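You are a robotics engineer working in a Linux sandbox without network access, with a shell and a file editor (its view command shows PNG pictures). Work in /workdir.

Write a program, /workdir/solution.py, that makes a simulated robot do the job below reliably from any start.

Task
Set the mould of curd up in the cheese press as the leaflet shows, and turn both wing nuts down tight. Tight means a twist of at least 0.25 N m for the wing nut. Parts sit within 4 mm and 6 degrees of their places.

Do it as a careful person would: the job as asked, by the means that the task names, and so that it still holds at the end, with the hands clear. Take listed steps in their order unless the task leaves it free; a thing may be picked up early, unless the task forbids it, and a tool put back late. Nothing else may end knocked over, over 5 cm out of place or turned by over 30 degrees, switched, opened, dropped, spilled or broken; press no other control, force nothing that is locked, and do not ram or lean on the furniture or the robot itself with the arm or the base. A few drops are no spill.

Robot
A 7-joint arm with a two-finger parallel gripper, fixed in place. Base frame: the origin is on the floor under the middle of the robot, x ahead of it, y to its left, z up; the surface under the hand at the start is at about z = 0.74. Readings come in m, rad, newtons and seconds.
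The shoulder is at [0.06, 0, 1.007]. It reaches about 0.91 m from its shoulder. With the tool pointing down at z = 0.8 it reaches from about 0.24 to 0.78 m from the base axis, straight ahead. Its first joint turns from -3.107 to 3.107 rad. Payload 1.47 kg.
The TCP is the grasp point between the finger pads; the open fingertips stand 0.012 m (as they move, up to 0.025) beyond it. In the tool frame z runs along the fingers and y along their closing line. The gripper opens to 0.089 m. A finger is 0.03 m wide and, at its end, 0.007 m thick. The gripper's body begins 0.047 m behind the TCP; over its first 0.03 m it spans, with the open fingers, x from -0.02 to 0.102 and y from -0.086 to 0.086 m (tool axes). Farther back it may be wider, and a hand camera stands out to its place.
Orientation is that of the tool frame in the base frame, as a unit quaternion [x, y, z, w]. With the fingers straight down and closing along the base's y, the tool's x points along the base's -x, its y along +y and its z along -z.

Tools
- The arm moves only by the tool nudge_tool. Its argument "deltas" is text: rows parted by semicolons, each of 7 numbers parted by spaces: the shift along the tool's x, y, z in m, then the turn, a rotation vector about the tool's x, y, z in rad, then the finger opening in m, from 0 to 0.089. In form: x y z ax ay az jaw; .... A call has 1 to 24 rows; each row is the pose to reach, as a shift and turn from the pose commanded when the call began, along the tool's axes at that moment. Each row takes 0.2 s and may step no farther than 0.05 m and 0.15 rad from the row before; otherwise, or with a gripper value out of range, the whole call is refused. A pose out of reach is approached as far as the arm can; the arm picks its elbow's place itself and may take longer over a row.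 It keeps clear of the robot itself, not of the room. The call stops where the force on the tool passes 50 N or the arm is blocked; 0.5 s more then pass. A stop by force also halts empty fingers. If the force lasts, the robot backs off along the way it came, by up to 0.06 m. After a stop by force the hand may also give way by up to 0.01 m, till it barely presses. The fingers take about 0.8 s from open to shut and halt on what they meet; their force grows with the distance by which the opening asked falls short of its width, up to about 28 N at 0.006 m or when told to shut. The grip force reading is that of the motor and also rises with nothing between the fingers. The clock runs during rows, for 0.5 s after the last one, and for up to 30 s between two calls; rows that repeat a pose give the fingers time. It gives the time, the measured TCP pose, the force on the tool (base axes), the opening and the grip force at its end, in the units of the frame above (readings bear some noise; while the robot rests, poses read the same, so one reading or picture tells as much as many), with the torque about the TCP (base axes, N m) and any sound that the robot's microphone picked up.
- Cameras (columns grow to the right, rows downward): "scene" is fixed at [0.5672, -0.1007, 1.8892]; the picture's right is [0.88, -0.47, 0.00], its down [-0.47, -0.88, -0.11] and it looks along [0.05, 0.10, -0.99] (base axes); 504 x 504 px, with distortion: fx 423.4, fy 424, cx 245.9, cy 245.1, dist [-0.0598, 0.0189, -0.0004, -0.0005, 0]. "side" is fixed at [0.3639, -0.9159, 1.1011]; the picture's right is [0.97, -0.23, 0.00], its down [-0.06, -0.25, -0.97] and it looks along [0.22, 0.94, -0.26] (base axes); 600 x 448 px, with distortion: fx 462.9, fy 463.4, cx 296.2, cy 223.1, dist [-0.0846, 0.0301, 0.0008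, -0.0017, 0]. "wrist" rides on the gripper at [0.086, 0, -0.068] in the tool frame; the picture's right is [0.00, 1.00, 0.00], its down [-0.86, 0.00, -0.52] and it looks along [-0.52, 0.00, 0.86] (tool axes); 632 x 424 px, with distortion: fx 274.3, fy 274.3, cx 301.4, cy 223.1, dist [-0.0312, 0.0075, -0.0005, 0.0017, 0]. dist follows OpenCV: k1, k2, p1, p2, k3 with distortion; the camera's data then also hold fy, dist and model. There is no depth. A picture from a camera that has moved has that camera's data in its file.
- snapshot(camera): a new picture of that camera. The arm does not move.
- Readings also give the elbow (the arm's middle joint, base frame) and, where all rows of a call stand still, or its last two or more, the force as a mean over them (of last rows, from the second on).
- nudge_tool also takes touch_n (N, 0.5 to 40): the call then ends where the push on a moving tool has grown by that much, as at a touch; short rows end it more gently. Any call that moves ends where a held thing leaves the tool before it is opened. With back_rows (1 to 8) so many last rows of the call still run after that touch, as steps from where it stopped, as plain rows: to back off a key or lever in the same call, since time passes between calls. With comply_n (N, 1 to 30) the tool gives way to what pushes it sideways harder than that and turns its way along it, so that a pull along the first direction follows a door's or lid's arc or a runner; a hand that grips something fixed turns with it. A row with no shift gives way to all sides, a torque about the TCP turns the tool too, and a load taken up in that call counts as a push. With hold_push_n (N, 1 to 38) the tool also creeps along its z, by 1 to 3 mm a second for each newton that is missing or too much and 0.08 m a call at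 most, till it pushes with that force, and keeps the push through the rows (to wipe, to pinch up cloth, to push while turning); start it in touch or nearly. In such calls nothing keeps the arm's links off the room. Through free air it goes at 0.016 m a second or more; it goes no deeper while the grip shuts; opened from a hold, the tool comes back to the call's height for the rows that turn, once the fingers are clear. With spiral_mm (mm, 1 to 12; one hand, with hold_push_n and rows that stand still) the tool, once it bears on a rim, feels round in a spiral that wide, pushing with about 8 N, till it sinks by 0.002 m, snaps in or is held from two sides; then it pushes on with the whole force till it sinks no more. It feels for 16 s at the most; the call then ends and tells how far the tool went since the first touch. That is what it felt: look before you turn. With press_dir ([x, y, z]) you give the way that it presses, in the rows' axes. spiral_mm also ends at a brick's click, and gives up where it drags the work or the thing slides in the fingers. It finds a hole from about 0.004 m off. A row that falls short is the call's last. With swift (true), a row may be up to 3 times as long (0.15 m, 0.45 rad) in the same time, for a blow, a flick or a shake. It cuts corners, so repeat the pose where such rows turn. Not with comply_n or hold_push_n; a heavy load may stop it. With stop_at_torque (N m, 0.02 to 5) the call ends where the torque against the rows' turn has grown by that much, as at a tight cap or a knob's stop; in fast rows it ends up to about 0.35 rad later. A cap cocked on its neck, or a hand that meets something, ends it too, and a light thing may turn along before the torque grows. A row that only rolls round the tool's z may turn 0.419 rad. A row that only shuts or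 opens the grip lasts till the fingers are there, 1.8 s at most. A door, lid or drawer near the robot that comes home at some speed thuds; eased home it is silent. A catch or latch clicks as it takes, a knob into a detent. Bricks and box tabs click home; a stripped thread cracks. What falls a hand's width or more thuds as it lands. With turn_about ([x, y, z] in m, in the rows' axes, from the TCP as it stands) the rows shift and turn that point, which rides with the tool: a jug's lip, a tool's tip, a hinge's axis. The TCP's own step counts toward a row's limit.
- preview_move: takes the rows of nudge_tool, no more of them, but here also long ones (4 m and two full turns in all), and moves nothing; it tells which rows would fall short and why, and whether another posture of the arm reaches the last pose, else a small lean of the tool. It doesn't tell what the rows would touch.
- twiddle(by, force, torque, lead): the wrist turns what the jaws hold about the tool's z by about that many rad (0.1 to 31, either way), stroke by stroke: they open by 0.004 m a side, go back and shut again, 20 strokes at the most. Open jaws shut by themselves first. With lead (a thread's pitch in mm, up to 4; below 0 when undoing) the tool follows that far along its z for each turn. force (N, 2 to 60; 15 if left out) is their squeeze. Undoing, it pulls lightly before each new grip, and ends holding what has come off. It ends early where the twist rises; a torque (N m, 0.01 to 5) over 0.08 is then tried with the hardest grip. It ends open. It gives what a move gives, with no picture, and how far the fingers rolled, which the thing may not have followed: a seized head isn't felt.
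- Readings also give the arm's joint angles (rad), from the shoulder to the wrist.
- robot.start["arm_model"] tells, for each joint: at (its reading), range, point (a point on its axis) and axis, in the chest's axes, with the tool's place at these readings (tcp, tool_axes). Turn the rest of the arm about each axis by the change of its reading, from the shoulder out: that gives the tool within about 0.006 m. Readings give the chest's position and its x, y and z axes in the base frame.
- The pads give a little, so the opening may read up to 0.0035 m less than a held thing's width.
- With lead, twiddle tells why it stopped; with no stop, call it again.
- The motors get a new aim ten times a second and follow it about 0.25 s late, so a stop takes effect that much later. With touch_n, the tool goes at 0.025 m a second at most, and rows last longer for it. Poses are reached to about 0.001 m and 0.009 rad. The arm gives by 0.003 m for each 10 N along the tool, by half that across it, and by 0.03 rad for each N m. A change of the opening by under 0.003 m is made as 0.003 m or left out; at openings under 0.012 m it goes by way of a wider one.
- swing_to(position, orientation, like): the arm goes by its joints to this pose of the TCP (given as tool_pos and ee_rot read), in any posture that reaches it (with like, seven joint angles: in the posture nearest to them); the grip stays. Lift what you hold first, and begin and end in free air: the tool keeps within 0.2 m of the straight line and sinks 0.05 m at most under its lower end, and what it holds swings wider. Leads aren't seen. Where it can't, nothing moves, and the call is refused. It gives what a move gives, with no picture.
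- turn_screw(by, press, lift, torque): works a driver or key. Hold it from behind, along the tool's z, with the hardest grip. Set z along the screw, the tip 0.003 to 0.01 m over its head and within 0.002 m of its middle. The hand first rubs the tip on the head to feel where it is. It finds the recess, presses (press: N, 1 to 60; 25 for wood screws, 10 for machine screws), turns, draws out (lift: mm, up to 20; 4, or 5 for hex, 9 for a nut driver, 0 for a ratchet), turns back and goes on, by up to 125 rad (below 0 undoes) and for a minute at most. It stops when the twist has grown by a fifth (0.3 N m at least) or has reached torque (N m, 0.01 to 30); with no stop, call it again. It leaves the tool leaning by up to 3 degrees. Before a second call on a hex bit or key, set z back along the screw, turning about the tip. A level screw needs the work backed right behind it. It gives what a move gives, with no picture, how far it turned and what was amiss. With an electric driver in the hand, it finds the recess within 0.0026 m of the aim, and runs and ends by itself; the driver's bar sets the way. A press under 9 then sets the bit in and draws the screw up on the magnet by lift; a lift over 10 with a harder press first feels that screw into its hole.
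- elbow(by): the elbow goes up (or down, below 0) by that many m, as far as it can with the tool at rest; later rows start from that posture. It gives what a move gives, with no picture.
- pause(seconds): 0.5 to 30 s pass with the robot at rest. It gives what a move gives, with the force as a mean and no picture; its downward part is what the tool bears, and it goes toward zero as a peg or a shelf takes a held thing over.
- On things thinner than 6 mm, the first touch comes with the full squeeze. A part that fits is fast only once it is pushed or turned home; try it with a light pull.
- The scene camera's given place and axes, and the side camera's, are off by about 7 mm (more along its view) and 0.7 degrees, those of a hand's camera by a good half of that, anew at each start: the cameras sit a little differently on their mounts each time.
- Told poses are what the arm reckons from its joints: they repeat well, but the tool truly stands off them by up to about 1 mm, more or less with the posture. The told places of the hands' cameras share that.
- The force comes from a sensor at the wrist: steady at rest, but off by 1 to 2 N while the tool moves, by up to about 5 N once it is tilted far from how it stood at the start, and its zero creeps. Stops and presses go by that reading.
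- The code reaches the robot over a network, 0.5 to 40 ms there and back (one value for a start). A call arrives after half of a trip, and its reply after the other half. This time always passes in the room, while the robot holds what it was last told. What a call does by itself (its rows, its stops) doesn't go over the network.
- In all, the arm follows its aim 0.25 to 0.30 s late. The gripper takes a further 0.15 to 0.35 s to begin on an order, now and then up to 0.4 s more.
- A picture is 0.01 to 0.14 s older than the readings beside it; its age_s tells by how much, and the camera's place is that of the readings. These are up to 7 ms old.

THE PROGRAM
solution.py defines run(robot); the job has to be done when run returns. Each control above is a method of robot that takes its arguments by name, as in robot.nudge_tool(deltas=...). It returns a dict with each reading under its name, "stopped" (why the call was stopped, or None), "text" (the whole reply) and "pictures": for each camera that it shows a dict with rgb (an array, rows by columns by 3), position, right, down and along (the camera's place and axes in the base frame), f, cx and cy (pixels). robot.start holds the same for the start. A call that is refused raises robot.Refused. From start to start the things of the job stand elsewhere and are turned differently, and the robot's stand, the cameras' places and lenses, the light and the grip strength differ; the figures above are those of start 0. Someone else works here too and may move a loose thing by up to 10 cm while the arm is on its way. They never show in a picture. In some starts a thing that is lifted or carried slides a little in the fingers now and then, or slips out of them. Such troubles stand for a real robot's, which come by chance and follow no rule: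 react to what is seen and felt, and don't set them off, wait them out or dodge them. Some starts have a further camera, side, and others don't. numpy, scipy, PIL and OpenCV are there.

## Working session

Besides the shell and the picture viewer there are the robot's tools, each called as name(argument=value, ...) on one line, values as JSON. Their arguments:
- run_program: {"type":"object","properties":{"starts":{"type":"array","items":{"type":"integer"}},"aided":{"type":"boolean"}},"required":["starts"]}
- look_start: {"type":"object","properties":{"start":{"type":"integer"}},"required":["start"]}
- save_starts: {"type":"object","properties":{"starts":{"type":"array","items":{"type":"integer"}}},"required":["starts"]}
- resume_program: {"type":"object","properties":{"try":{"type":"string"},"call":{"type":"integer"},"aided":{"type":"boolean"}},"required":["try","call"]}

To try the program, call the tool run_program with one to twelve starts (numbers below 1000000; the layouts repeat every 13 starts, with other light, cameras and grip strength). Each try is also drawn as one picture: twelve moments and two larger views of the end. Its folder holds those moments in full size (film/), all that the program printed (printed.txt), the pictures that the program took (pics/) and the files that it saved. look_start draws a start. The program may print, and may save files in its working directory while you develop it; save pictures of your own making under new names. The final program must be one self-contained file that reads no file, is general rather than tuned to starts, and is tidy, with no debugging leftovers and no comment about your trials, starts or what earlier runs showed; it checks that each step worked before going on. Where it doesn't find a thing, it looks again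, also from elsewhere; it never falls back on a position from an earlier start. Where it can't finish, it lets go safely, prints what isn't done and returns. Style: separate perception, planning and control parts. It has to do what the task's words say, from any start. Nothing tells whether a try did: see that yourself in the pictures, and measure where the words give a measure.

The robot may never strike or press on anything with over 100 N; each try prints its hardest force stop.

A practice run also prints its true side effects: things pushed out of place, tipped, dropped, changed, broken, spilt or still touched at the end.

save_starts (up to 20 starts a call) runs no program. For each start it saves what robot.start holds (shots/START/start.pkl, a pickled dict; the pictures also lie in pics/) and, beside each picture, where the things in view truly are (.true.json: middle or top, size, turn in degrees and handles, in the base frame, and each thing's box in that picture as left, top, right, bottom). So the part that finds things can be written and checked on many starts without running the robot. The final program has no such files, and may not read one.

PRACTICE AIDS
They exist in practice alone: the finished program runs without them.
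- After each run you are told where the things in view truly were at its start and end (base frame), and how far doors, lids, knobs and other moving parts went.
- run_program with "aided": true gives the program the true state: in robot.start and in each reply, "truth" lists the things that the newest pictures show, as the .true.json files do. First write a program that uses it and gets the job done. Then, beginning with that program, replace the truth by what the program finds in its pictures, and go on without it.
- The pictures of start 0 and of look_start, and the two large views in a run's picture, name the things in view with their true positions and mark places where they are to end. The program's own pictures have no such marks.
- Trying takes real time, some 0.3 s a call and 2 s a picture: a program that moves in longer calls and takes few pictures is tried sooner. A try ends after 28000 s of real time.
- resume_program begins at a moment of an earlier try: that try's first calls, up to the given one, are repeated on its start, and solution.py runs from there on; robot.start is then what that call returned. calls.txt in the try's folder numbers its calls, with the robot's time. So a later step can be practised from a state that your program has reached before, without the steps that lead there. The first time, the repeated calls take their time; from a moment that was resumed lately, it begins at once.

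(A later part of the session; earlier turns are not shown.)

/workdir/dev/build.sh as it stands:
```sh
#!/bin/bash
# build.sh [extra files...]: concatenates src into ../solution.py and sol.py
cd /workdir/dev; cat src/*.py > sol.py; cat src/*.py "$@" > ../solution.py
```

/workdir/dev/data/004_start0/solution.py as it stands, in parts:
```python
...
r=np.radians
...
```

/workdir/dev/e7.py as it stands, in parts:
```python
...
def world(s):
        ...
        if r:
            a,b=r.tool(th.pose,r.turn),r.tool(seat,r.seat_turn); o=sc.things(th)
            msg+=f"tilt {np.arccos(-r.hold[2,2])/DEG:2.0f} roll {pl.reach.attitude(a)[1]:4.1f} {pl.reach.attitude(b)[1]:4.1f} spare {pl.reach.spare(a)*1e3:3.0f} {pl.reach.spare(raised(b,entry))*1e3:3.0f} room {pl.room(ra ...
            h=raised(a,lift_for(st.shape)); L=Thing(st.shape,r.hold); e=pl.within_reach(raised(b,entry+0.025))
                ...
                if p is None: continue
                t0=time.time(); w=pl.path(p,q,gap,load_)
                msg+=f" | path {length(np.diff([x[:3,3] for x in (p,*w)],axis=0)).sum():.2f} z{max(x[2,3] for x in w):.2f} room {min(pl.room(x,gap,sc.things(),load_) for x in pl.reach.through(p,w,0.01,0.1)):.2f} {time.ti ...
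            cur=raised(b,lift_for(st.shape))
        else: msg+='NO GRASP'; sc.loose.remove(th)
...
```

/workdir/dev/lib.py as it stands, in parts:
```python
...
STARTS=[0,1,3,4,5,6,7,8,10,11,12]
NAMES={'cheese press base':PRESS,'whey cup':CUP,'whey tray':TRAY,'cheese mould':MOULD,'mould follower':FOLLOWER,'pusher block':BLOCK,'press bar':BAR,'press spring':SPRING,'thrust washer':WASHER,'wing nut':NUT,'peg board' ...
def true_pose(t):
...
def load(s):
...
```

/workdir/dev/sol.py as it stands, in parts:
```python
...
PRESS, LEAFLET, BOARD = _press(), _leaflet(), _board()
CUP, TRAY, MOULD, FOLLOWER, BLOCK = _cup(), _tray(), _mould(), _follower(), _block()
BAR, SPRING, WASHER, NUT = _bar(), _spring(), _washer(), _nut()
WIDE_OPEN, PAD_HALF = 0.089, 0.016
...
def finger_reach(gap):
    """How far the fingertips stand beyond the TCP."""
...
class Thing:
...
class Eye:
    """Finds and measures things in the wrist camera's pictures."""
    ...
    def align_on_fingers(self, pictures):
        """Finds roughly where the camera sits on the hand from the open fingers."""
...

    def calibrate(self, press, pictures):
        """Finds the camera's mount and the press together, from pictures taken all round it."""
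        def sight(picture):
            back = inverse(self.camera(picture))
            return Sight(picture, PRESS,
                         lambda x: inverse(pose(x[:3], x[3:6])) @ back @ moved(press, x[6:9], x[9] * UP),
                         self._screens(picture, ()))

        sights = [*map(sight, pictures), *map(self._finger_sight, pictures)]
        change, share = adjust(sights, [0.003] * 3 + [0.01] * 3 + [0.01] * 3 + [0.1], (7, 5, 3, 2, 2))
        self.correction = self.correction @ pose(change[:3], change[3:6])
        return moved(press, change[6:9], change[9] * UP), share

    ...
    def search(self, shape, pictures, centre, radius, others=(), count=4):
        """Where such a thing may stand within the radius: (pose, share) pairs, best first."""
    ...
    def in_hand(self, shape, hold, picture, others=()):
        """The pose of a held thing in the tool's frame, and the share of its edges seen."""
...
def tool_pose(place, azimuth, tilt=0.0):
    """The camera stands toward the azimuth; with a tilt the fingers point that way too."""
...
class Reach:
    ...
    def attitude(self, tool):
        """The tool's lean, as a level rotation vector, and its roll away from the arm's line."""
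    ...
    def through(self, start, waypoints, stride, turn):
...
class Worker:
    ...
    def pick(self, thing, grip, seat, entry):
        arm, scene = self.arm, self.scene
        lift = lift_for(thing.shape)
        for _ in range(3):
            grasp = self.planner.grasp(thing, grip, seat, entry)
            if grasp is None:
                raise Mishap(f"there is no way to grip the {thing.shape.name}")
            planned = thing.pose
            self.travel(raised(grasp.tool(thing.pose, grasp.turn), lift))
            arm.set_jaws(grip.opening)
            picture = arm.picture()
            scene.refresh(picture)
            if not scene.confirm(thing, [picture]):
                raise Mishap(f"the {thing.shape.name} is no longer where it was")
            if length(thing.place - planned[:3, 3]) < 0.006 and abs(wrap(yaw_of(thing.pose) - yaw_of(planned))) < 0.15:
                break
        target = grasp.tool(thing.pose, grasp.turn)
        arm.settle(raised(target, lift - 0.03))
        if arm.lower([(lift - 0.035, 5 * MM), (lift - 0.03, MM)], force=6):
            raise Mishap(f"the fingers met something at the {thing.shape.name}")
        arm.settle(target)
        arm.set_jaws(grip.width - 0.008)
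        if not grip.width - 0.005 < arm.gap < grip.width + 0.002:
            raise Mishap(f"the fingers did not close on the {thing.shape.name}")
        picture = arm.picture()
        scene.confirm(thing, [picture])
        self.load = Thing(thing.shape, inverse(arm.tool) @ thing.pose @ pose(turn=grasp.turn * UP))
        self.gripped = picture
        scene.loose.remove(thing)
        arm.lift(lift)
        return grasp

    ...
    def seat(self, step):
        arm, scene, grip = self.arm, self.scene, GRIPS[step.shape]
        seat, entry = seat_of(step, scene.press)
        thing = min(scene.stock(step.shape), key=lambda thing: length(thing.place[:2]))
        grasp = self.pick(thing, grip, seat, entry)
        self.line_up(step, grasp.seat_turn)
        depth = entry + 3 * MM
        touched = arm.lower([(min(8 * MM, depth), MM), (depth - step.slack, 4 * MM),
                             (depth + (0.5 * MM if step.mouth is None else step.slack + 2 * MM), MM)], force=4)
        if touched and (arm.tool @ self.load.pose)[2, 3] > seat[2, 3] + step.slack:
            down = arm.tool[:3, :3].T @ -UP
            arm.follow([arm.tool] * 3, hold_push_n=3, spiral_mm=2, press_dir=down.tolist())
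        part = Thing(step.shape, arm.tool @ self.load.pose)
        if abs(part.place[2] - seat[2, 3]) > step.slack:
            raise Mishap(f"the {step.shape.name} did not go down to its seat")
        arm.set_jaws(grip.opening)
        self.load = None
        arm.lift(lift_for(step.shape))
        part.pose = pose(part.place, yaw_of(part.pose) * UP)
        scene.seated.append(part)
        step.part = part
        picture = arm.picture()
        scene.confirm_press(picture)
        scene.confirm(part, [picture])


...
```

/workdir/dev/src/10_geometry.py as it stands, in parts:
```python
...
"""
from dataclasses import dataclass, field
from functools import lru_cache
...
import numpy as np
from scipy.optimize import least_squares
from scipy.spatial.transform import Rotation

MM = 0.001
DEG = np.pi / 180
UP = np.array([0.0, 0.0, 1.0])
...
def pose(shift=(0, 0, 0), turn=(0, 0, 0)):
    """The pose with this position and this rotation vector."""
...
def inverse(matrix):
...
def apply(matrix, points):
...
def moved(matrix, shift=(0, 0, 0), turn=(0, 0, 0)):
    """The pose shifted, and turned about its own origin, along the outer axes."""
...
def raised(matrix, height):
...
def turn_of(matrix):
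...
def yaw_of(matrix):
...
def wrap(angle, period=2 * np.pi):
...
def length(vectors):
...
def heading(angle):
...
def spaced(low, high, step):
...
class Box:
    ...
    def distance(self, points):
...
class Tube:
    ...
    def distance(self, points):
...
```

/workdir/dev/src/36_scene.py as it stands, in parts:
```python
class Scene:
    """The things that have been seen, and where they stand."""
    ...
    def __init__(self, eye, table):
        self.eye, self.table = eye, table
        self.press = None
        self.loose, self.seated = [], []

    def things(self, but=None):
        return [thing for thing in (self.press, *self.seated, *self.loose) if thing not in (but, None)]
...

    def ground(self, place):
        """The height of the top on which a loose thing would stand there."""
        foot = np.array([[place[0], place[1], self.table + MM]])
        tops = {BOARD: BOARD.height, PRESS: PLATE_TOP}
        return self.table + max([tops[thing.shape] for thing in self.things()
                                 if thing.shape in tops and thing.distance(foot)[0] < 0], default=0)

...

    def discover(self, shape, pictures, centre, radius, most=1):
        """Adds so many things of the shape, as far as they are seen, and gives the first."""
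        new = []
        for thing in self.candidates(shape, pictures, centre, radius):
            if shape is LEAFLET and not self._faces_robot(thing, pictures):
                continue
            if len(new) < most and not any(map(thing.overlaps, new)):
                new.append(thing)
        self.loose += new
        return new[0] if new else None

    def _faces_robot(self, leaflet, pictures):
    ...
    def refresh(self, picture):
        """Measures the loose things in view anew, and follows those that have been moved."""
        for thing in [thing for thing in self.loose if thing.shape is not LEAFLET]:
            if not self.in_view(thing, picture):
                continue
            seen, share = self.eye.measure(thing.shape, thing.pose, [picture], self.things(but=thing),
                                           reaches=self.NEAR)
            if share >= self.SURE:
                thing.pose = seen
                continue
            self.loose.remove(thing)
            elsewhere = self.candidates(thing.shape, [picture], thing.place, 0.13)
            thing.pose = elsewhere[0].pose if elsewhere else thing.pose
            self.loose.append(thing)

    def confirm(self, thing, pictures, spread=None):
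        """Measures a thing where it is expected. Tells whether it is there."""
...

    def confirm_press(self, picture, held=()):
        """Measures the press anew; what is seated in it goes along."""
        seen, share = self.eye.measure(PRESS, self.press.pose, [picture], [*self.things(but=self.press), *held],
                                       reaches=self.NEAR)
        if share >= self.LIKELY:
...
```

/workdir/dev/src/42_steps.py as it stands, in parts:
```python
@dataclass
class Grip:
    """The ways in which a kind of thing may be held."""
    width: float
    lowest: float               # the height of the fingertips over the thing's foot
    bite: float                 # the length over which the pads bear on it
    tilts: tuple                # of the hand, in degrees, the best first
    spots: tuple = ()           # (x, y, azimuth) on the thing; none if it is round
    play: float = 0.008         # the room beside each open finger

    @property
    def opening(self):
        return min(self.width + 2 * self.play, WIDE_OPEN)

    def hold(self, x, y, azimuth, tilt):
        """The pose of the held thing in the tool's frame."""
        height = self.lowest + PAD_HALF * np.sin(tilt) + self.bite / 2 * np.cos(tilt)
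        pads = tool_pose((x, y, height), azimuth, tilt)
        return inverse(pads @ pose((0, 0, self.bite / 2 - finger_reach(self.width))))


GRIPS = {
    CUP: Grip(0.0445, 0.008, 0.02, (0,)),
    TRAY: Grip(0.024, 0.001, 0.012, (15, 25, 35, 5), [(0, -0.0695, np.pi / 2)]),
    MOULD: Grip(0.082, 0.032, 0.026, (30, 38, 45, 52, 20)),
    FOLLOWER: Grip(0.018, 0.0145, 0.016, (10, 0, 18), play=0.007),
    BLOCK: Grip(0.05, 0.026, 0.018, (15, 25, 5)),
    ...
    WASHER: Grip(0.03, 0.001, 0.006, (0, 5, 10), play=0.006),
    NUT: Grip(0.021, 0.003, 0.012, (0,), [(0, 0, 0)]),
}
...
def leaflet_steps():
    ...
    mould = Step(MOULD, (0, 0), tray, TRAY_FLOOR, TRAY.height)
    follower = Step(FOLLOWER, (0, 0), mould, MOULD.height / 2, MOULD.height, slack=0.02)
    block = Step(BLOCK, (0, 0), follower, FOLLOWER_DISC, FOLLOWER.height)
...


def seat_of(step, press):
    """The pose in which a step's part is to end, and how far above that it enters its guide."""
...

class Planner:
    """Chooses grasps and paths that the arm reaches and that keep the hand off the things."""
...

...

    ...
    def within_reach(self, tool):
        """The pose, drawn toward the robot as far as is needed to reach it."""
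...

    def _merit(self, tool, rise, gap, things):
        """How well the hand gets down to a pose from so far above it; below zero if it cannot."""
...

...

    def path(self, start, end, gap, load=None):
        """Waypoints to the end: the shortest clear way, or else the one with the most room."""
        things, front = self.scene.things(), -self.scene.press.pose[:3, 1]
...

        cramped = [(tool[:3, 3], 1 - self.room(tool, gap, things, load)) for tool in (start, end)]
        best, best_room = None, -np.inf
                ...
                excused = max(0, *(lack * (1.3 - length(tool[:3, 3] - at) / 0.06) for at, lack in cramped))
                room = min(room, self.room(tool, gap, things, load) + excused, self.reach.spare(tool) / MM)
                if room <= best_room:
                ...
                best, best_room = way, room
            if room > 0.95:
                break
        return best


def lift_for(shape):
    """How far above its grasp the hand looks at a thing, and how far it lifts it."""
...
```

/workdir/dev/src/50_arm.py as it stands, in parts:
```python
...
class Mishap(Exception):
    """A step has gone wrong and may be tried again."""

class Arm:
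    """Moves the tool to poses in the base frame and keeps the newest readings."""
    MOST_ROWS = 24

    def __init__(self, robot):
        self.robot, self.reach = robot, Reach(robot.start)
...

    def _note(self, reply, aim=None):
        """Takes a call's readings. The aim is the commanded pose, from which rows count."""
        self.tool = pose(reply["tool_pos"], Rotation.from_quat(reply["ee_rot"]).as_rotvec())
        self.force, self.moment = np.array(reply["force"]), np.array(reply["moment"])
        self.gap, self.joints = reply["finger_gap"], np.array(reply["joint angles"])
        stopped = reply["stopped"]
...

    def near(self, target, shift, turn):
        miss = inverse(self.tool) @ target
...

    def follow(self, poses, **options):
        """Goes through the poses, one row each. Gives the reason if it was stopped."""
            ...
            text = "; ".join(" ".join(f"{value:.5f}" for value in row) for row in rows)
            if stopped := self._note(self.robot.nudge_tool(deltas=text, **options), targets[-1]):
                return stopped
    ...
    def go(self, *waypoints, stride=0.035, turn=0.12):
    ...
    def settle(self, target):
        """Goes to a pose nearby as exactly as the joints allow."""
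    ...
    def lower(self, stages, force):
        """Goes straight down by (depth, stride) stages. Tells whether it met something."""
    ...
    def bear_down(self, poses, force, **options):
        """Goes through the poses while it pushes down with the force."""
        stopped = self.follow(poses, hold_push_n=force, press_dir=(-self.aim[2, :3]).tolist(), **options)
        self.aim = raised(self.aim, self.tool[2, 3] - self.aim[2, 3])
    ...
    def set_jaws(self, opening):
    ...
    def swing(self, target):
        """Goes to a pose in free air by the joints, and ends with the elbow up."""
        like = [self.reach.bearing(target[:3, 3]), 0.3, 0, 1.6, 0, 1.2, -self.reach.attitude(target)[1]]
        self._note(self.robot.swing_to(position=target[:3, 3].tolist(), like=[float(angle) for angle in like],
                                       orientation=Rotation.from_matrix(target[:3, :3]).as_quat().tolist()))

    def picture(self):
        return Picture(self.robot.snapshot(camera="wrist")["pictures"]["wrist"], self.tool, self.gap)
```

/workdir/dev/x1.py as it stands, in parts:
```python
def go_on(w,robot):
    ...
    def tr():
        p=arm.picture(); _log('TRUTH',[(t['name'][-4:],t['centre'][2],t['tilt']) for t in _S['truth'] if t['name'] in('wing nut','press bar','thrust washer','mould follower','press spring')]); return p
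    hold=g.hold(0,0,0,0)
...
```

```bash
cd /workdir/dev; python - <<'E'
import re
p='src/42_steps.py'; s=open(p).read()
s=s.replace('''    play: float = 0.008         # the room beside each open finger
''','''    play: float = 0.008         # the room beside each open finger
    leans: tuple = (0,)         # sideways, in degrees; the closing pads then tip the thing along
''')
s=s.replace("NUT: Grip(0.021, 0.003, 0.012, (0,), [(0, 0, 0)]),","NUT: Grip(0.021, 0.003, 0.012, (0,), [(0, 0, 0)], leans=(0, 3, -3, 6, -6)),")
old=s[s.index("@dataclass\nclass Grasp"):s.index("class Planner")]
s=s.replace(old,'''@dataclass
class Grasp:
    grip: Grip
    hold: np.ndarray            # the thing in the tool's frame
    turn: float = 0.0           # of the hand about the thing, where it is picked up
    lean: float = 0.0
    seat_turn: float = 0.0      # and where it is put down

    def tool(self, thing_pose, turn, lean=0.0):
        pads = pose((0, 0, finger_reach(self.grip.width) - self.grip.bite / 2))
        leaned = pads @ pose(turn=(lean, 0, 0)) @ inverse(pads)
        return thing_pose @ pose(turn=turn * UP) @ inverse(self.hold) @ leaned

    def taking(self, thing):
        return self.tool(thing.pose, self.turn, self.lean)


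''')
old=s[s.index("    def _merit"):s.index("    def path")]
s=s.replace(old,'''    def _merit(self, tool, entry, rise, gap, things):
        """How well the hand gets down to a pose from above it; below zero if it cannot."""
        roll = abs(self.reach.attitude(tool)[1])
        spare = min(self.reach.spare(tool), self.reach.spare(raised(tool, entry)))
        if roll > self.MOST_ROLL or spare < self.LEAST_SPARE / 2:
            return -1.0
        room = min(self.room(raised(tool, height), gap, things) for height in spaced(4 * MM, rise, 0.025))
        return room + 0.4 * min(spare / 0.03, 1) - 0.06 * roll if room > 0.4 else -1.0

    def grasp(self, thing, grip, seat, entry):
        """The best way to take a thing and to bring it down to a seat from the entry's height."""
        others, lift = self.scene.things(but=thing), lift_for(thing.shape)
        turns = np.arange(0, 2 * np.pi - 0.01, thing.shape.period or 15 * DEG)
        takes = list(product(turns, np.array(grip.leans) * DEG))
        best, best_merit = None, -np.inf
        for rank, (tilt, spot) in enumerate(product(grip.tilts, grip.spots or [(0, 0, 0)])):
            grasp = Grasp(grip, grip.hold(*spot, tilt * DEG))
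            taking = [self._merit(grasp.tool(thing.pose, turn, lean), lift, lift, grip.opening, others)
                      - 4 * abs(lean) for turn, lean in takes]
            if max(taking) < 0:
                continue
            putting = [self._merit(grasp.tool(seat, turn), entry, max(entry + self.HOVER, lift),
                                   grip.opening, others) for turn in turns]
            merit = max(taking) + max(putting) - 0.08 * rank
            if max(putting) > 0 and merit > best_merit:
                best_merit = merit
                best = Grasp(grip, grasp.hold, *takes[np.argmax(taking)], turns[np.argmax(putting)])
        return best

    def viewpoint(self, place, height, gap):
        """A free pose, at least so high over the table, from which the camera looks down on a place."""
        bearing = self.reach.bearing(place)
        spot = np.array([place[0], place[1], self.scene.table + height]) - 0.06 * heading(bearing)
        tool = self.within_reach(tool_pose(spot, bearing, 25 * DEG))
        while self.room(tool, gap, self.scene.things()) < 1:
            tool = self.within_reach(raised(tool, 0.02))
        return tool

    def free_spots(self, thing):
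        """Places on the table where a thing can be put down and taken up again, the best first."""
        others = self.scene.things(but=thing)
        grid = np.array([self.reach.shoulder * [1, 1, 0] + radius * heading(bearing) + self.scene.table * UP
                         for radius in np.arange(0.36, 0.61, 0.03) for bearing in np.arange(-1, 1, 0.03 / radius)])
        grid = grid[[self.scene.on_table(spot) for spot in grid]]
        free = np.min([other.distance(grid + 0.01 * UP) for other in others], axis=0) - thing.shape.radius
        merit = np.minimum(free, 0.08) - 0.1 * length(grid - thing.place)
        return [grid[index] for index in np.argsort(-merit) if free[index] > 0.01]

''')
s=s.replace('''            if room > 0.95:
                break
        return best
''','''            if room > 0.95:
                break
        return best if best_room > 0.3 else None
''')
s=s.replace('"""Waypoints to the end: the shortest clear way, or else the one with the most room."""','"""Waypoints to the end: the shortest clear way, or else the one with the most room, if any."""')
open(p,'w').write(s)

p='src/36_scene.py'; s=open(p).read()
s=s.replace('''        self.loose, self.seated = [], []
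''','''        self.loose, self.seated = [], []
        self.footing = []       # points of the table on which something has been seen to stand
''')
s=s.replace('''    def ground(self, place):''','''    def on_table(self, place):
        hull = cv2.convexHull(np.float32(self.footing))
        return cv2.pointPolygonTest(hull, (float(place[0]), float(place[1])), False) >= 0

    def ground(self, place):''')
s=s.replace('''        self.loose += new
''','''        self.loose += new
        self.footing += [thing.place[:2] for thing in new]
''')
s=s.replace('''*held],
                                       reaches=self.NEAR)''','''*held],
                                       [0.01, 0.01, 0, 0, 0, 0.002], self.NEAR)''')
open(p,'w').write(s)

p='src/50_arm.py'; s=open(p).read()
s=s.replace('''    def near(self, target''','''    def _call(self, control, **arguments):
        try:
            return control(**arguments)
        except self.robot.Refused as refusal:
            raise Mishap(f"the robot refused a move ({refusal})") from refusal

    def near(self, target''')
s=s.replace("self.robot.nudge_tool(deltas=text, **options)","self._call(self.robot.nudge_tool, deltas=text, **options)")
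old=s[s.index("        self._note(self.robot.swing_to"):s.index("    def picture")]
s=s.replace(old,'''        self._note(self._call(self.robot.swing_to, position=target[:3, 3].tolist(), like=list(map(float, like)),
                              orientation=Rotation.from_matrix(target[:3, :3]).as_quat().tolist()))

''')
open(p,'w').write(s)
p='src/10_geometry.py'; s=open(p).read()
s=s.replace("import dataclass, field","import dataclass").replace("from scipy.optimize import least_squares\n","")
open(p,'w').write(s)
E
cat > src/60_skills.py <<'E'
class Hand:
    """The arm among the things: it takes clear ways and knows what it holds."""

    def __init__(self, arm, scene):
        self.arm, self.scene, self.planner = arm, scene, Planner(arm.reach, scene)
        self.load = None        # the held thing, in the tool's frame

    def held(self):
        """The held thing in the base frame."""
        return Thing(self.load.shape, self.arm.tool @ self.load.pose)

    def holds(self):
        return self.load is not None and self.arm.gap > self.arm.opening + 2 * MM

    def travel(self, target):
        way = self.planner.path(self.arm.tool, self.planner.within_reach(target), self.arm.gap, self.load)
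        if way is None:
            raise Mishap("there is no clear way for the hand")
        self.arm.go(*way, stride=0.025 if self.load else 0.035)

    def overview(self, bearing):
        """A pose above all things."""
        place = self.arm.reach.shoulder * [1, 1, 0] + 0.52 * heading(bearing) + (self.scene.table + 0.35) * UP
        return tool_pose(place, bearing, 25 * DEG)

    def unwind(self):
        """Brings the upper arm back when it has wound itself far round."""
        if abs(self.arm.joints[2]) > 1.0:
            self.travel(self.overview(self.arm.reach.bearing(self.arm.tool[:3, 3])))
            self.arm.swing(self.arm.tool)


# ======================================================================================
# Control: skills
# ======================================================================================

class Scout:
    """Moves the camera about to find the things."""
    LARGE = {BOARD: 1, TRAY: 1, BAR: 2, MOULD: 1, FOLLOWER: 1, BLOCK: 1, CUP: 1, LEAFLET: 1}
    SMALL = {WASHER: 2, NUT: 2, SPRING: 2}

    def __init__(self, hand):
        self.hand, self.arm, self.scene, self.eye = hand, hand.arm, hand.scene, hand.scene.eye
        self.middle = self.arm.reach.shoulder * [1, 1, 0] + [0.54, 0.05, self.scene.table]

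    def survey(self):
        self.arm.lift(max(self.scene.table + 0.36 - self.arm.tool[2, 3], 0.0), stride=0.03)
        wide = self._sweep((-28, 8, 40))
        self.eye.align_on_fingers(wide)
        if not self._find_press(wide):
            wide += self._sweep((-50, -10, 25, 60))
            if not self._find_press(wide):
                raise Mishap("the press is nowhere to be seen")
        for shape, count in self.LARGE.items():
            self.scene.discover(shape, wide, self.middle, 0.6, count)
        for board in self.scene.stock(BOARD):
            close = [self.look_at(board.place, 0.16)]
            for shape, count in self.SMALL.items():
                self.scene.discover(shape, close, board.place, 0.2, count)

    def _sweep(self, degrees):
        first, *rest = sorted(np.array(degrees) * DEG, reverse=bool(self.arm.tool[1, 3] > 0))
        self.arm.swing(self.hand.overview(first))
        pictures = [self.arm.picture()]
        for bearing in rest:
            self.arm.go(self.hand.overview(bearing))
            pictures.append(self.arm.picture())
        return pictures

    def _find_press(self, wide):
        """Finds the press, and with it how the camera sits on the hand."""
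        found = self.eye.search(PRESS, wide, self.middle, 0.4)
        if not found or found[0][1] < 0.25:
            return False
        rough, close = found[0][0], []
        for azimuth in self.arm.reach.bearing(rough[:3, 3]) + np.array([100, 0, -100]) * DEG:
            self.arm.go(self.hand.planner.within_reach(tool_pose(apply(rough, (0, -0.03, 0.3)), azimuth)))
            close.append(self.arm.picture())
        press, share = self.eye.calibrate(rough, wide + close)
        if share >= Scene.SURE:
            self.scene.press, self.scene.table = Thing(PRESS, press), press[2, 3]
        return share >= Scene.SURE

    def look_at(self, place, height):
        self.hand.travel(self.hand.planner.viewpoint(place, height, self.arm.gap))
        return self.arm.picture()

    def find(self, shape, near):
        """Looks for one more such thing, first near a place and then all over the table."""
        spots = [self.arm.reach.shoulder * [1, 1, 0] + radius * heading(bearing) for radius in (0.44, 0.66)
                 for bearing in spaced(-0.75, 0.85, 0.25 / radius)]
        for spot in [near, *sorted(spots, key=lambda spot: length(spot[:2] - near[:2]))]:
            picture = self.look_at(spot, 0.18)
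            self.scene.refresh(picture)
            if thing := self.scene.discover(shape, [picture], spot, 0.2):
                return thing
        raise Failure(f"a {shape.name} is nowhere to be seen")


class Fitter:
    """Picks the parts up and puts them in their places."""

    def __init__(self, hand, scout):
        self.hand, self.scout = hand, scout
        self.arm, self.scene, self.planner = hand.arm, hand.scene, hand.planner
        self.gripped = None     # the picture of the held thing as it was taken

    def fetch(self, step):
        """Takes up a part for the step, and gives the grasp."""
        stock = self.scene.stock(step.shape) or [self.scout.find(step.shape, self.scout.middle)]
        thing = min(stock, key=lambda thing: length(thing.place[:2]))
        return self.pick(thing, *seat_of(step, self.scene.press))

    def pick(self, thing, seat, entry):
        arm, scene, lift = self.arm, self.scene, lift_for(thing.shape)
        grasp = self._approach(thing, seat, entry)
        target = grasp.taking(thing)
        arm.settle(raised(target, lift - 0.03))
        if arm.lower([(lift - 0.035, 5 * MM), (lift - 0.03, MM)], force=6):
            raise Mishap(f"the fingers met something at the {thing.shape.name}")
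        arm.settle(target)
        scene.confirm(Thing(thing.shape, thing.pose), [arm.picture()])
        arm.set_jaws(grasp.grip.width - 0.008)
        if not -0.005 < arm.gap - grasp.grip.width < 0.002:
            raise Mishap(f"the fingers did not close on the {thing.shape.name}")
        thing.pose = target @ grasp.hold
        self.gripped = arm.picture()
        scene.confirm(thing, [self.gripped])
        self.hand.load = Thing(thing.shape, inverse(arm.tool) @ thing.pose)
        scene.loose.remove(thing)
        if arm.lift(lift):
            raise Mishap(f"the {thing.shape.name} did not come up")
        return grasp

    def _approach(self, thing, seat, entry):
        """Brings the open hand over a thing, and follows it if it has been moved."""
        for _ in range(4):
            grasp = self.planner.grasp(thing, GRIPS[thing.shape], seat, entry)
            if grasp is None:
                raise Mishap(f"there is no way to grip the {thing.shape.name}")
            planned = thing.pose
            self.hand.travel(raised(grasp.taking(thing), lift_for(thing.shape)))
            self.arm.set_jaws(grasp.grip.opening)
            picture = self.arm.picture()
            self.scene.refresh(picture)
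            if not self.scene.confirm(thing, [picture]):
                self.scene.loose.remove(thing)
                self.scout.find(thing.shape, thing.place)
                raise Mishap(f"the {thing.shape.name} was no longer where it had been")
            change = inverse(planned) @ thing.pose
            if length(change[:3, 3]) < 0.006 and length(turn_of(change)) < 0.15:
                return grasp
        raise Mishap(f"the {thing.shape.name} does not stay in its place")

    def line_up(self, step, turn):
        """Brings the held part to 3 mm over the mouth of its seat."""
        def aim(height):
            seat, entry = seat_of(step, self.scene.press)
            return raised(seat, entry + height) @ pose(turn=turn * UP) @ inverse(self.hand.load.pose)

        self.hand.travel(aim(self.planner.HOVER))
        picture = self.arm.picture()
        self.scene.eye.in_hand(step.shape, self.hand.load.pose, self.gripped)
        self.scene.eye.in_hand(step.shape, self.hand.load.pose, picture)
        self.scene.confirm_press(picture, [self.hand.held()])
        self.arm.settle(aim(3 * MM))

    def seat(self, step):
        arm, scene = self.arm, self.scene
        grasp = self.fetch(step)
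        self.line_up(step, grasp.seat_turn)
        seat, entry = seat_of(step, scene.press)

        def above():
            return self.hand.held().place[2] - seat[2, 3]

        def sink():
            beyond = 0.5 * MM if step.mouth is None else step.slack + 2 * MM
            return arm.lower([(min(8 * MM, above()), MM), (above() - step.slack, 4 * MM),
                              (above() + beyond, MM)], force=4)

        if sink() and self.hand.holds() and above() > max(step.slack, entry - 4 * MM):
            arm.bear_down([arm.aim] * 3, 3, spiral_mm=3)
            sink()
        if not self.hand.holds() or abs(above()) > step.slack:
            raise Mishap(f"the {step.shape.name} did not go down to its seat")
        step.part = self.release()
        scene.seated.append(step.part)
        picture = arm.picture()
        scene.confirm_press(picture)
        scene.confirm(step.part, [picture])

    def release(self):
        """Lets go of the held thing, lifts the hand off it, and gives it as it now stands."""
        held = self.hand.held()
        self.arm.set_jaws(GRIPS[held.shape].opening)
        self.hand.load = None
        self.arm.lift(lift_for(held.shape))
        return Thing(held.shape, pose(held.place, yaw_of(held.pose) * UP))

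    def set_aside(self):
        """Puts the held thing down on a free place of the table."""
        held, reach = self.hand.held(), self.arm.reach
        for spot in self.planner.free_spots(held):
            turn = reach.bearing(spot) - reach.bearing(held.place)
            target = moved(held.pose, spot - held.place, turn * UP) @ inverse(self.hand.load.pose)
            if self.planner.room(target, GRIPS[held.shape].opening, self.scene.things()) >= 1:
                self.hand.travel(raised(target, 0.03))
                self.arm.lower([(0.02, 4 * MM), (0.036, MM)], force=4)
                self.scene.loose.append(self.release())
                return
        raise Failure(f"there is no room to put the {held.shape.name} down")

    def back_off(self):
        """After a mishap, frees the hand and finds what it has lost."""
        arm, hand = self.arm, self.hand
        if hand.holds():
            arm.lift(self._clearing(hand.load), stride=5 * MM)
            self.set_aside()
            return
        lost, hand.load = hand.load and hand.held(), None
        arm.set_jaws(min(arm.gap + 0.02, WIDE_OPEN))
        arm.lift(self._clearing(None) + 0.02, stride=0.01)
        if lost:
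            self.scout.find(lost.shape, lost.place)

    def _clearing(self, load):
        """How far the hand has to rise to be clear of all things."""
        return next((height for height in np.arange(0, 0.3, 0.01) if self.planner.room(
            raised(self.arm.tool, height), self.arm.gap, self.scene.things(), load) >= 1), 0.3)


class Tightener:
    """Starts the wing nuts on their rods and turns them down, half a turn at a stroke."""
    PITCH = 1.5 * MM
    TIGHT = 0.33                # N m, with a margin for the reading's noise
    WIDE = 0.064                # the opening at which the fingers pass the wings
    ROLL_STEP = 0.14

    def __init__(self, fitter):
        self.fitter, self.hand, self.arm, self.scene = fitter, fitter.hand, fitter.arm, fitter.scene
        self.hold = GRIPS[NUT].hold(0, 0, 0, 0)

    def start(self, step):
        """Puts a nut on its rod and turns it till it holds against a light pull."""
        arm = self.arm
        self.fitter.fetch(step)
        for attempt in range(3):
            seat, _ = seat_of(step, self.scene.press)
            self.fitter.line_up(step, arm.reach.bearing(seat[:3, 3]) + np.pi / 2 - yaw_of(seat))
            if not arm.lower([(0.01, 0.5 * MM)], force=4) or not self.hand.holds():
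                break
            if attempt:
                arm.bear_down([arm.aim] * 3, 3, spiral_mm=2)
            arm.bear_down([arm.aim @ pose(turn=roll * UP) for roll in spaced(0, np.pi, self.ROLL_STEP)[1:]], 3)
            pull = [raised(arm.aim, height) for height in spaced(0, 5.5 * MM, 0.5 * MM)[1:]]
            if arm.follow(pull, touch_n=6) and self.hand.holds():
                step.part, self.hand.load = self.hand.held(), None
                self.scene.seated.append(step.part)
                arm.set_jaws(self.WIDE)
                return
        raise Mishap("the wing nut did not take the thread")

    def _tool(self, step, roll, height=0.0):
        place = apply(self.scene.press.pose, (*step.at, 0))
        place[2] = step.part.place[2] + height
        return pose(place, (self.arm.reach.bearing(place) + roll) * UP) @ inverse(self.hold)

    def _roll(self, step):
        """The roll, far back, at which the wings lie between the fingers."""
        return wrap(yaw_of(step.part.pose) - self.arm.reach.bearing(step.part.place) - 0.83, np.pi) + 0.83

    def _stroke(self, step):
        """Takes a new grip on the hub and turns it. Gives the twist, if that ended the stroke."""
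        arm, nut, first = self.arm, step.part, self._roll(step)
        rolls = spaced(arm.reach.attitude(arm.aim)[1], first, self.ROLL_STEP)[1:]
        if arm.follow([self._tool(step, roll) for roll in rolls]):
            raise Mishap("the fingers met the wing nut")
        idle = arm.moment[2]
        arm.set_jaws(GRIPS[NUT].width - 0.008)
        if abs(arm.gap - GRIPS[NUT].width) > 0.004:
            raise Mishap("the fingers did not close on the wing nut's hub")
        twist, lead = 0.0, self.PITCH / (2 * np.pi)
        rolls = spaced(first, -np.pi / 2, self.ROLL_STEP)[1:]
        if arm.follow([self._tool(step, roll, (roll - first) * lead) for roll in rolls], stop_at_torque=0.45):
            arm.follow([arm.aim @ pose(turn=0.02 * UP)] * 3)
            twist = arm.moment[2] - idle
        turned = first - arm.reach.attitude(arm.tool)[1]
        nut.pose = moved(nut.pose, -turned * lead * UP, -turned * UP)
        arm.set_jaws(self.WIDE)
        return twist

    def _leave(self):
        self.arm.lift(0.03)
        self.scene.confirm_press(self.arm.picture())

    def run_down(self, step):
        """Turns a nut down to just over its washer."""
        seat, _ = seat_of(step, self.scene.press)
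        while step.part.place[2] - seat[2, 3] > self.PITCH and self._stroke(step) < self.TIGHT / 2:
            pass
        self._leave()

    def tighten(self, steps):
        """Turns the nuts by turns, till each one stands the twist without going on."""
        firm = 0
        for visit in range(24):
            step = steps[visit % len(steps)]
            self.hand.travel(self._tool(step, self._roll(step), 0.03))
            self.arm.settle(self._tool(step, self._roll(step)))
            height = step.part.place[2]
            tight = any(self._stroke(step) >= self.TIGHT for _ in range(2))
            still = height - step.part.place[2] < self.PITCH / 6
            firm = (firm + 1 if still else 1) if tight else 0
            if firm > len(steps):
                return self._leave()
            self._leave()
        raise Failure("the wing nuts do not get tight")


E
cat > src/70_job.py <<'E'
# ======================================================================================
# Control: the job
# ======================================================================================

class Job:
    TABLE = 0.74
    ATTEMPTS = 6

    def __init__(self, robot):
        self.hand = Hand(Arm(robot), Scene(Eye(), self.TABLE))
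        self.scout = Scout(self.hand)
        self.fitter = Fitter(self.hand, self.scout)
        self.tightener = Tightener(self.fitter)
        self.parts, self.nuts = leaflet_steps()

    def attempt(self, skill, *arguments):
        for _ in range(self.ATTEMPTS):
            try:
                self.hand.unwind()
                return skill(*arguments)
            except Mishap as mishap:
                print(f"Trying again: {mishap}.")
                self.fitter.back_off()
        raise Failure("a step went wrong again and again")

    def work(self):
        if self.hand.scene.press is None:
            self.scout.survey()
        for step in self.parts:
            if not step.part:
                self.attempt(self.fitter.seat, step)
        for step in self.nuts:
            if not step.part:
                self.attempt(self.tightener.start, step)
                self.tightener.run_down(step)
        self.tightener.tighten(self.nuts)
        self.scout.look_at(self.hand.scene.press.place, 0.35)


def run(robot):
    job = Job(robot)
    try:
        job.work()
        print("Done.")
    except (Mishap, Failure) as trouble:
        print(f"Not done: {trouble}.")
E
python - <<'E'
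p='/workdir/dev/src/50_arm.py'; s=open(p).read()
s=s.replace('''class Arm:
''','''class Failure(Exception):
    """The job cannot be finished."""


class Arm:
''',1)
open(p,'w').write(s)
E
cat > dbg.py <<'E'


# ---------------- debugging hooks (dev only) ----------------
import pickle as _pk, time as _tm, traceback as _tb, os as _os
np.set_printoptions(precision=1, suppress=True, linewidth=200)
_LOG=[]; _PICS=[]; _S={'n':0,'truth':None,'t0':_tm.time(),'w':None,'v':0}
def _log(*a):
    with open('log.txt','a') as f: f.write(f"[{_S['n']}] "+' '.join(str(x) for x in a)+'\n')
def _p(M): return f"{M[:3,3]*1e3} r{turn_of(M)/DEG}"
_TN={'cheese press base':'press','cheese mould':'mould','mould follower':'follower','press spring':'spring','thrust washer':'washer'}
def _terr(shape,P):
    T=[t for t in (_S['truth'] or []) if _TN.get(t['name'],t['name'])==shape.name and 'centre' in t]
    if not T: return ''
    c=apply(P,(shape.bounds.low+shape.bounds.high)/2)
    t=min(T,key=lambda t:length(c-t['centre']))
    return f" err{(c-t['centre'])*1e3}"+(f" yaw {wrap(yaw_of(P)-t['yaw']*DEG,shape.period)/DEG:.1f}" if shape.period and 'yaw' in t else '')+(f" TILT {t['tilt']}" if t.get('tilt') else '')
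class _Robot:
    def __init__(s,r): s._r=r; s.start=r.start; s.Refused=r.Refused
    def __getattr__(s,name):
        def f(**k):
            _S['n']+=1
            if _tm.time()-_S['t0']>_S.get('limit',3000): raise TimeoutError
            try: o=getattr(s._r,name)(**k)
            except s._r.Refused as e: _log('REFUSED',name,e,str(k)[:200]); raise
            if name=='snapshot':
                _S['truth']=o.get('truth'); w=_S['w'].hand
                d=dict(o['pictures'][k['camera']]); d['rgb']=cv2.imencode('.jpg',d['rgb'],[cv2.IMWRITE_JPEG_QUALITY,98,cv2.IMWRITE_JPEG_SAMPLING_FACTOR,cv2.IMWRITE_JPEG_SAMPLING_FACTOR_444])[1]
                _PICS.append(dict(n=_S['n'],data=d,tool=w.arm.tool,gap=w.arm.gap,truth=o.get('truth'),corr=w.scene.eye.correction,camera=k['camera'],
                    stack=[x.name for x in _tb.extract_stack()[-9:-2] if x.name!='f'],step=_S.get('step'),table=w.scene.table,seated=len(w.scene.seated),
                    things=[(t.shape.name,t.pose.copy()) for t in w.scene.things()],load=w.load and (w.load.shape.name,w.load.pose.copy())))
                _log('pic',len(_PICS)-1,('LOAD'+_terr(w.load.shape,w.held().pose)) if w.load else '')
            else:
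                d=k.get('deltas','').split(';'); kk={a:b for a,b in k.items() if a not in('deltas','position','orientation','like','press_dir')}
                snd=[l for l in o['text'].split('\n') if 'sound' in l.lower() or 'heard' in l.lower()]
                _log('   ',name[:5],len(d),kk or '','->',np.array(o['tool_pos'])*1e3,'F',np.array(o['force']),'M',np.array(o['moment'])*100,'gap',round(o['finger_gap']*1e3,1),'t',round(o['clock']),
                     'J',np.array(o['joint angles']),('STOP '+o['stopped'][:60]) if o['stopped'] else '',*snd)
                if 'spiral_mm' in k or _S['v']: _log('      TEXT',o['text'][:_S['v'] or 200].replace('\n',' | '))
            return o
        return f
def _wrap(cls,name,after=None,before=None):
    if not hasattr(cls,name): return
    g=getattr(cls,name)
    def f(self,*a,**k):
        b=before(self,*a,**k) if before else None
        t=_tm.process_time(); r=g(self,*a,**k)
        if after:
            try: after(self,r,b,_tm.process_time()-t,*a,**k)
            except Exception as e: _log('hook',name,repr(e))
        return r
    setattr(cls,name,f)
_wrap(Job,'__init__',before=lambda s,r:_S.update(w=s))
_wrap(Eye,'measure',after=lambda s,r,b,t,*a,**k:_S.update(share=r[1]))
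_wrap(Eye,'calibrate',after=lambda s,r,b,t,*a:_log('calibrate',_p(s.correction),round(r[1],2),_terr(PRESS,r[0])))
_wrap(Eye,'in_hand',after=lambda s,r,b,t,shape,hold,pic,*a:_log('in_hand',shape.name,'d',(r[0]-hold)[:3,3]*1e3,turn_of(r[0]@inverse(hold))/DEG,round(r[1],2)))
_wrap(Scene,'discover',after=lambda s,r,b,t,shape,*a,**k:_log('discover',shape.name,[f'{x.place*1e3}{_terr(shape,x.pose)}' for x in s.stock(shape)],f'{t:.1f}s'))
_wrap(Scene,'confirm',before=lambda s,th,*a,**k:th.pose.copy(),after=lambda s,r,b,t,th,*a,**k:_log('confirm',th.shape.name,r,round(_S['share'],2),'d',(th.pose-b)[:3,3]*1e3,_terr(th.shape,th.pose)))
_wrap(Scene,'confirm_press',before=lambda s,*a:s.press.pose.copy(),after=lambda s,r,b,t,*a:_log('press',r,round(_S['share'],2),'d',(s.press.pose-b)[:3,3]*1e3,f'{wrap(yaw_of(s.press.pose)-yaw_of(b))/DEG:.2f}',_terr(PRESS,s.press.pose)))
_wrap(Scene,'refresh',before=lambda s,*a,**k:{t:t.place.copy() for t in s.loose},after=lambda s,r,b,t,*a,**k:_log('refresh',[(x.shape.name,(x.place-b[x])*1e3,_terr(x.shape,x.pose)) for x in s.loose if x in b and length(x.place-b[x])>0.003],f'{t:.1f}s'))
_wrap(Planner,'grasp',after=lambda s,r,b,t,th,*a:_log('grasp',th.shape.name,r and f"tilt {np.arccos(-r.hold[2,2])/DEG:.0f} lean {r.lean/DEG:.0f} roll {s.reach.attitude(r.taking(th))[1]:.1f} spare {s.reach.spare(r.taking(th))*1e3:.0f}",f'{t:.1f}s'))
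_wrap(Planner,'path',after=lambda s,r,b,t,st,en,gap,load=None:_log('path',r and [(x[:3,3]*1e3).round() for x in r],f'{t:.1f}s'))
_wrap(Tightener,'_stroke',after=lambda s,r,b,t,st,*a:_log('stroke',st.at[0],'twist',r and round(r,2),'z',round((st.part.place[2]+0.0135)*1e3,1)))
def _lost(s,shape,*a,**k):
    _log('FIND',shape.name,a[0]*1e3)
_wrap(Scout,'find',before=_lost)
_wrap(Scout,'look_at',after=lambda s,r,b,t,*a,**k:_log('look',[(x['name'],x['centre'],x.get('tilt')) for x in _S['truth'] or [] if _TN.get(x['name'],x['name'])==_S.get('step') or (x.get('tilt',0)>3 and x['name']!='leaflet')]))
def _state(j):
    w=j.hand
    return dict(n=_S['n'],corr=w.scene.eye.correction,table=w.scene.table,press=w.scene.press.pose,loose=[(t.shape.name,t.pose) for t in w.scene.loose],
                parts=[x.part and x.part.pose for x in j.parts+j.nuts],opening=w.arm.opening,footing=list(w.scene.footing))
_STATES=[]
def _begin(s,skill,*a):
    _S['step']=a[0].shape.name if a and isinstance(a[0],Step) else None
    _log('=====',_S['step'],round(_tm.time()-_S['t0']))
    if s.hand.scene.press: _STATES.append(_state(s))
_wrap(Job,'attempt',before=_begin,after=lambda s,r,b,t,sk,st=None,*a:isinstance(st,Step) and _log('seated',st.shape.name,st.part and _p(inverse(s.hand.scene.press.pose)@st.part.pose)))
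_SH={s.name:s for s in (PRESS,LEAFLET,BOARD,CUP,TRAY,MOULD,FOLLOWER,BLOCK,BAR,SPRING,WASHER,NUT)}
def _restore(robot,path,n):
    st=_pk.loads(path)
    j=Job(robot); w=j.hand; w.scene.eye.correction=st['corr']; w.scene.table=st['table']; w.scene.press=Thing(PRESS,st['press']); w.arm.opening=st['opening']
    w.scene.loose=[Thing(_SH[a],b) for a,b in st['loose']]; w.scene.footing=st['footing']; _S['n']=n
    for x,p in zip(j.parts+j.nuts,st['parts']):
        if p is not None: x.part=Thing(x.shape,p); w.scene.seated.append(x.part)
    return j
_mi=Mishap.__init__
Mishap.__init__=lambda s,*a:(_log('MISHAP',*a),_mi(s,*a))[1]
Failure.__init__=lambda s,*a:(_log('FAILURE',*a),_mi(s,*a))[1]
_run=run
def run(robot):
    try: _run(_Robot(robot))
    except Exception as e: _log(_tb.format_exc()); print('EXC',repr(e))
    finally:
        _log('cpu',round(_tm.process_time()),'real',round(_tm.time()-_S['t0'])); _pk.dump((_PICS,_STATES),open('rec.pkl','wb'))
E
python - <<'E'
p='/workdir/dev/src/60_skills.py'; s=open(p).read()
s=s.replace("        scene.confirm(Thing(thing.shape, thing.pose), [arm.picture()])\n","        scene.confirm(thing, [arm.picture()])\n")
open(p,'w').write(s)
p='/workdir/dev/e7.py'; s=open(p).read()
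s=s.replace("r.tool(th.pose,r.turn)","r.taking(th)").replace("t0=time.time(); w=pl.path(p,q,gap,load_)\n","t0=time.time(); w=pl.path(p,q,gap,load_)\n                if w is None: msg+=' NO PATH'; continue\n").replace('msg+=f"tilt {','msg+=f"lean {r.lean/DEG:.0f} tilt {')
open(p,'w').write(s)
E
./build.sh dbg.py; (python e7.py 0 1  > /tmp/a.txt 2>&1 &) ; python e7.py 3 8 > /tmp/b.txt 2>&1; sleep 4; cat /tmp/a.txt /tmp/b.txt | awk '/start|NO |missing|room -|Error|wing|foll|block/' | cut -c1-150; df -h /workdir | tail -1; du -sh /workdir/runs
```

```text
start 0 15
  follower     lean 0 tilt  0 roll -0.0  0.1 spare 317 118 room 1.00 0.87 0.6s | path 0.31 z0.93 room 1.00 0.1s | path 0.34 z0.93 room 1.00 0.1s
  pusher block lean 0 tilt  5 roll  0.1 -1.2 spare 234 124 room 1.00 1.00 0.5s | path 0.51 z0.96 room 0.69 0.2s | path 0.46 z0.94 room 1.00 0.2s
  wing nut     lean 0 tilt  0 roll -0.9  1.3 spare  10  63 room 1.00 1.00 0.1s | path 0.37 z1.04 room 1.00 0.2s | path 0.62 z1.04 room 1.00 0.6s
  wing nut     lean 6 tilt  0 roll -1.0  1.6 spare  17  85 room 1.00 1.00 0.0s | path 0.50 z1.06 room 1.00 0.2s | path 0.36 z1.04 room 1.00 0.2s
start 1 15
  follower     lean 0 tilt  0 roll  0.1 -0.0 spare 205  72 room 1.00 0.87 0.5s | path 0.38 z0.93 room 1.00 0.1s | path 0.45 z0.93 room 1.00 0.2s
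  pusher block lean 0 tilt  5 roll -0.0  0.8 spare 183  86 room 1.00 0.96 0.5s | path 0.56 z0.96 room 0.69 0.3s | path 0.50 z0.94 room 1.00 0.2s
  wing nut     lean 0 tilt  0 roll -1.2  1.2 spare  32   9 room 1.00 1.00 0.1s | path 0.34 z1.04 room 1.00 0.1s | path 0.61 z1.04 room 1.00 0.6s
  wing nut     lean 3 tilt  0 roll -1.3  1.4 spare  13  53 room 1.00 1.00 0.0s NO PATH | path 0.35 z1.04 room 0.95 0.2s
start 3 15
  follower     lean 0 tilt  0 roll -0.1 -0.2 spare 228 164 room 1.00 0.87 0.5s | path 0.42 z0.93 room 1.00 0.1s | path 0.49 z0.94 room 1.00 0.4s
  pusher block lean 0 tilt  5 roll  0.0 -1.0 spare  80 174 room 1.00 1.00 0.5s | path 0.63 z1.03 room 0.76 0.4s | path 0.55 z0.94 room 1.00 0.4s
  wing nut     lean 0 tilt  0 roll -1.0  1.5 spare  12 121 room 1.00 1.00 0.0s | path 0.39 z1.04 room 1.00 0.1s | path 0.66 z1.04 room 1.00 0.7s
  wing nut     lean 6 tilt  0 roll -1.1 -1.3 spare  15 110 room 1.00 1.00 0.0s | path 0.58 z1.06 room 1.00 0.4s | path 0.40 z1.04 room 1.00 0.2s
start 8 15
  follower     lean 0 tilt 10 roll -0.1 -0.1 spare 151 187 room 1.00 0.74 0.6s | path 0.38 z0.93 room 1.00 0.3s | path 0.42 z0.93 room 1.00 0.4s
  pusher block lean 0 tilt  5 roll -0.1 -1.2 spare 178 147 room 1.00 1.00 0.5s | path 0.44 z0.94 room -0.24 0.1s | path 0.53 z0.94 room 1.00 0.2s
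  wing nut     lean 0 tilt  0 roll -1.1  1.3 spare  68  87 room 1.00 1.00 0.1s | path 0.35 z1.04 room 1.00 0.1s | path 0.64 z1.04 room 1.00 0.7s
  wing nut     lean 0 tilt  0 roll -1.2 -1.5 spare  41 102 room 1.00 1.00 0.1s | path 0.55 z1.06 room 1.00 0.3s | path 0.39 z1.04 room 1.00 0.2s
/dev/vda        252G  1.9G   80G   3% /
322M	/workdir/runs
```

```bash
cd /workdir/dev; cat > /tmp/t.py <<'E'
import sys; sys.path.insert(0,'/workdir/dev')
from e7 import *
pl,sc=world(8); parts,nuts=leaflet_steps()
for st in parts[:5]:
    seat,entry=seat_of(st,sc.press); g=GRIPS[st.shape]; th=sc.stock(st.shape)[0]; r=pl.grasp(th,g,seat,entry)
    if st.shape is BLOCK:
        h=raised(r.taking(th),lift_for(st.shape)); w=pl.path(cur,h,g.opening)
        print(cur[:3,3],[x[:3,3] for x in w], pl.room(cur,g.opening,sc.things()))
        print([round(pl.room(x,g.opening,sc.things()),2) for x in pl.reach.through(cur,w,0.01,0.1)])
    cur=raised(r.tool(seat,r.seat_turn),lift_for(st.shape)); sc.loose.remove(th); st.part=Thing(st.shape,seat); sc.seated.append(st.part)
E
python /tmp/t.py | cut -c1-600
```

```text
[ 0.62 -0.05  0.94] [array([ 0.62, -0.05,  0.94]), array([0.49, 0.37, 0.85]), array([0.49, 0.37, 0.85])] -0.2415941254602404
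[np.float64(-0.24), np.float64(0.35), np.float64(0.11), np.float64(0.0), np.float64(0.48), np.float64(0.67), np.float64(0.97), 1.0, 1.0, 1.0, 1.0, 1.0, 1.0, 1.0, 1.0, 1.0, 1.0, 1.0, 1.0, 1.0, 1.0, 1.0, 1.0, 1.0, 1.0, 1.0, 1.0, 1.0, 1.0, 1.0, 1.0, 1.0, 1.0, 1.0, 1.0, 1.0, 1.0, 1.0, 1.0, 1.0, 1.0, 1.0, 1.0, 1.0, 1.0, 1.0, 1.0]
```

```bash
cd /workdir/dev; python - <<'E'
p='src/42_steps.py'; s=open(p).read()
s=s.replace("cramped = [(tool[:3, 3], 1 - self.room(tool, gap, things, load)) for tool in (start, end)]","cramped = [(tool[:3, 3], min(1 - self.room(tool, gap, things, load), 0.65)) for tool in (start, end)]\n        stretch = min(self.reach.spare(start), 0) - MM")
s=s.replace("room = min(room, self.room(tool, gap, things, load) + excused, self.reach.spare(tool) / MM)","reached = self.reach.spare(tool) > stretch\n                room = min(room, self.room(tool, gap, things, load) + excused if reached else 0)")
open(p,'w').write(s)
E
./build.sh dbg.py
```

```text
(no output)
```

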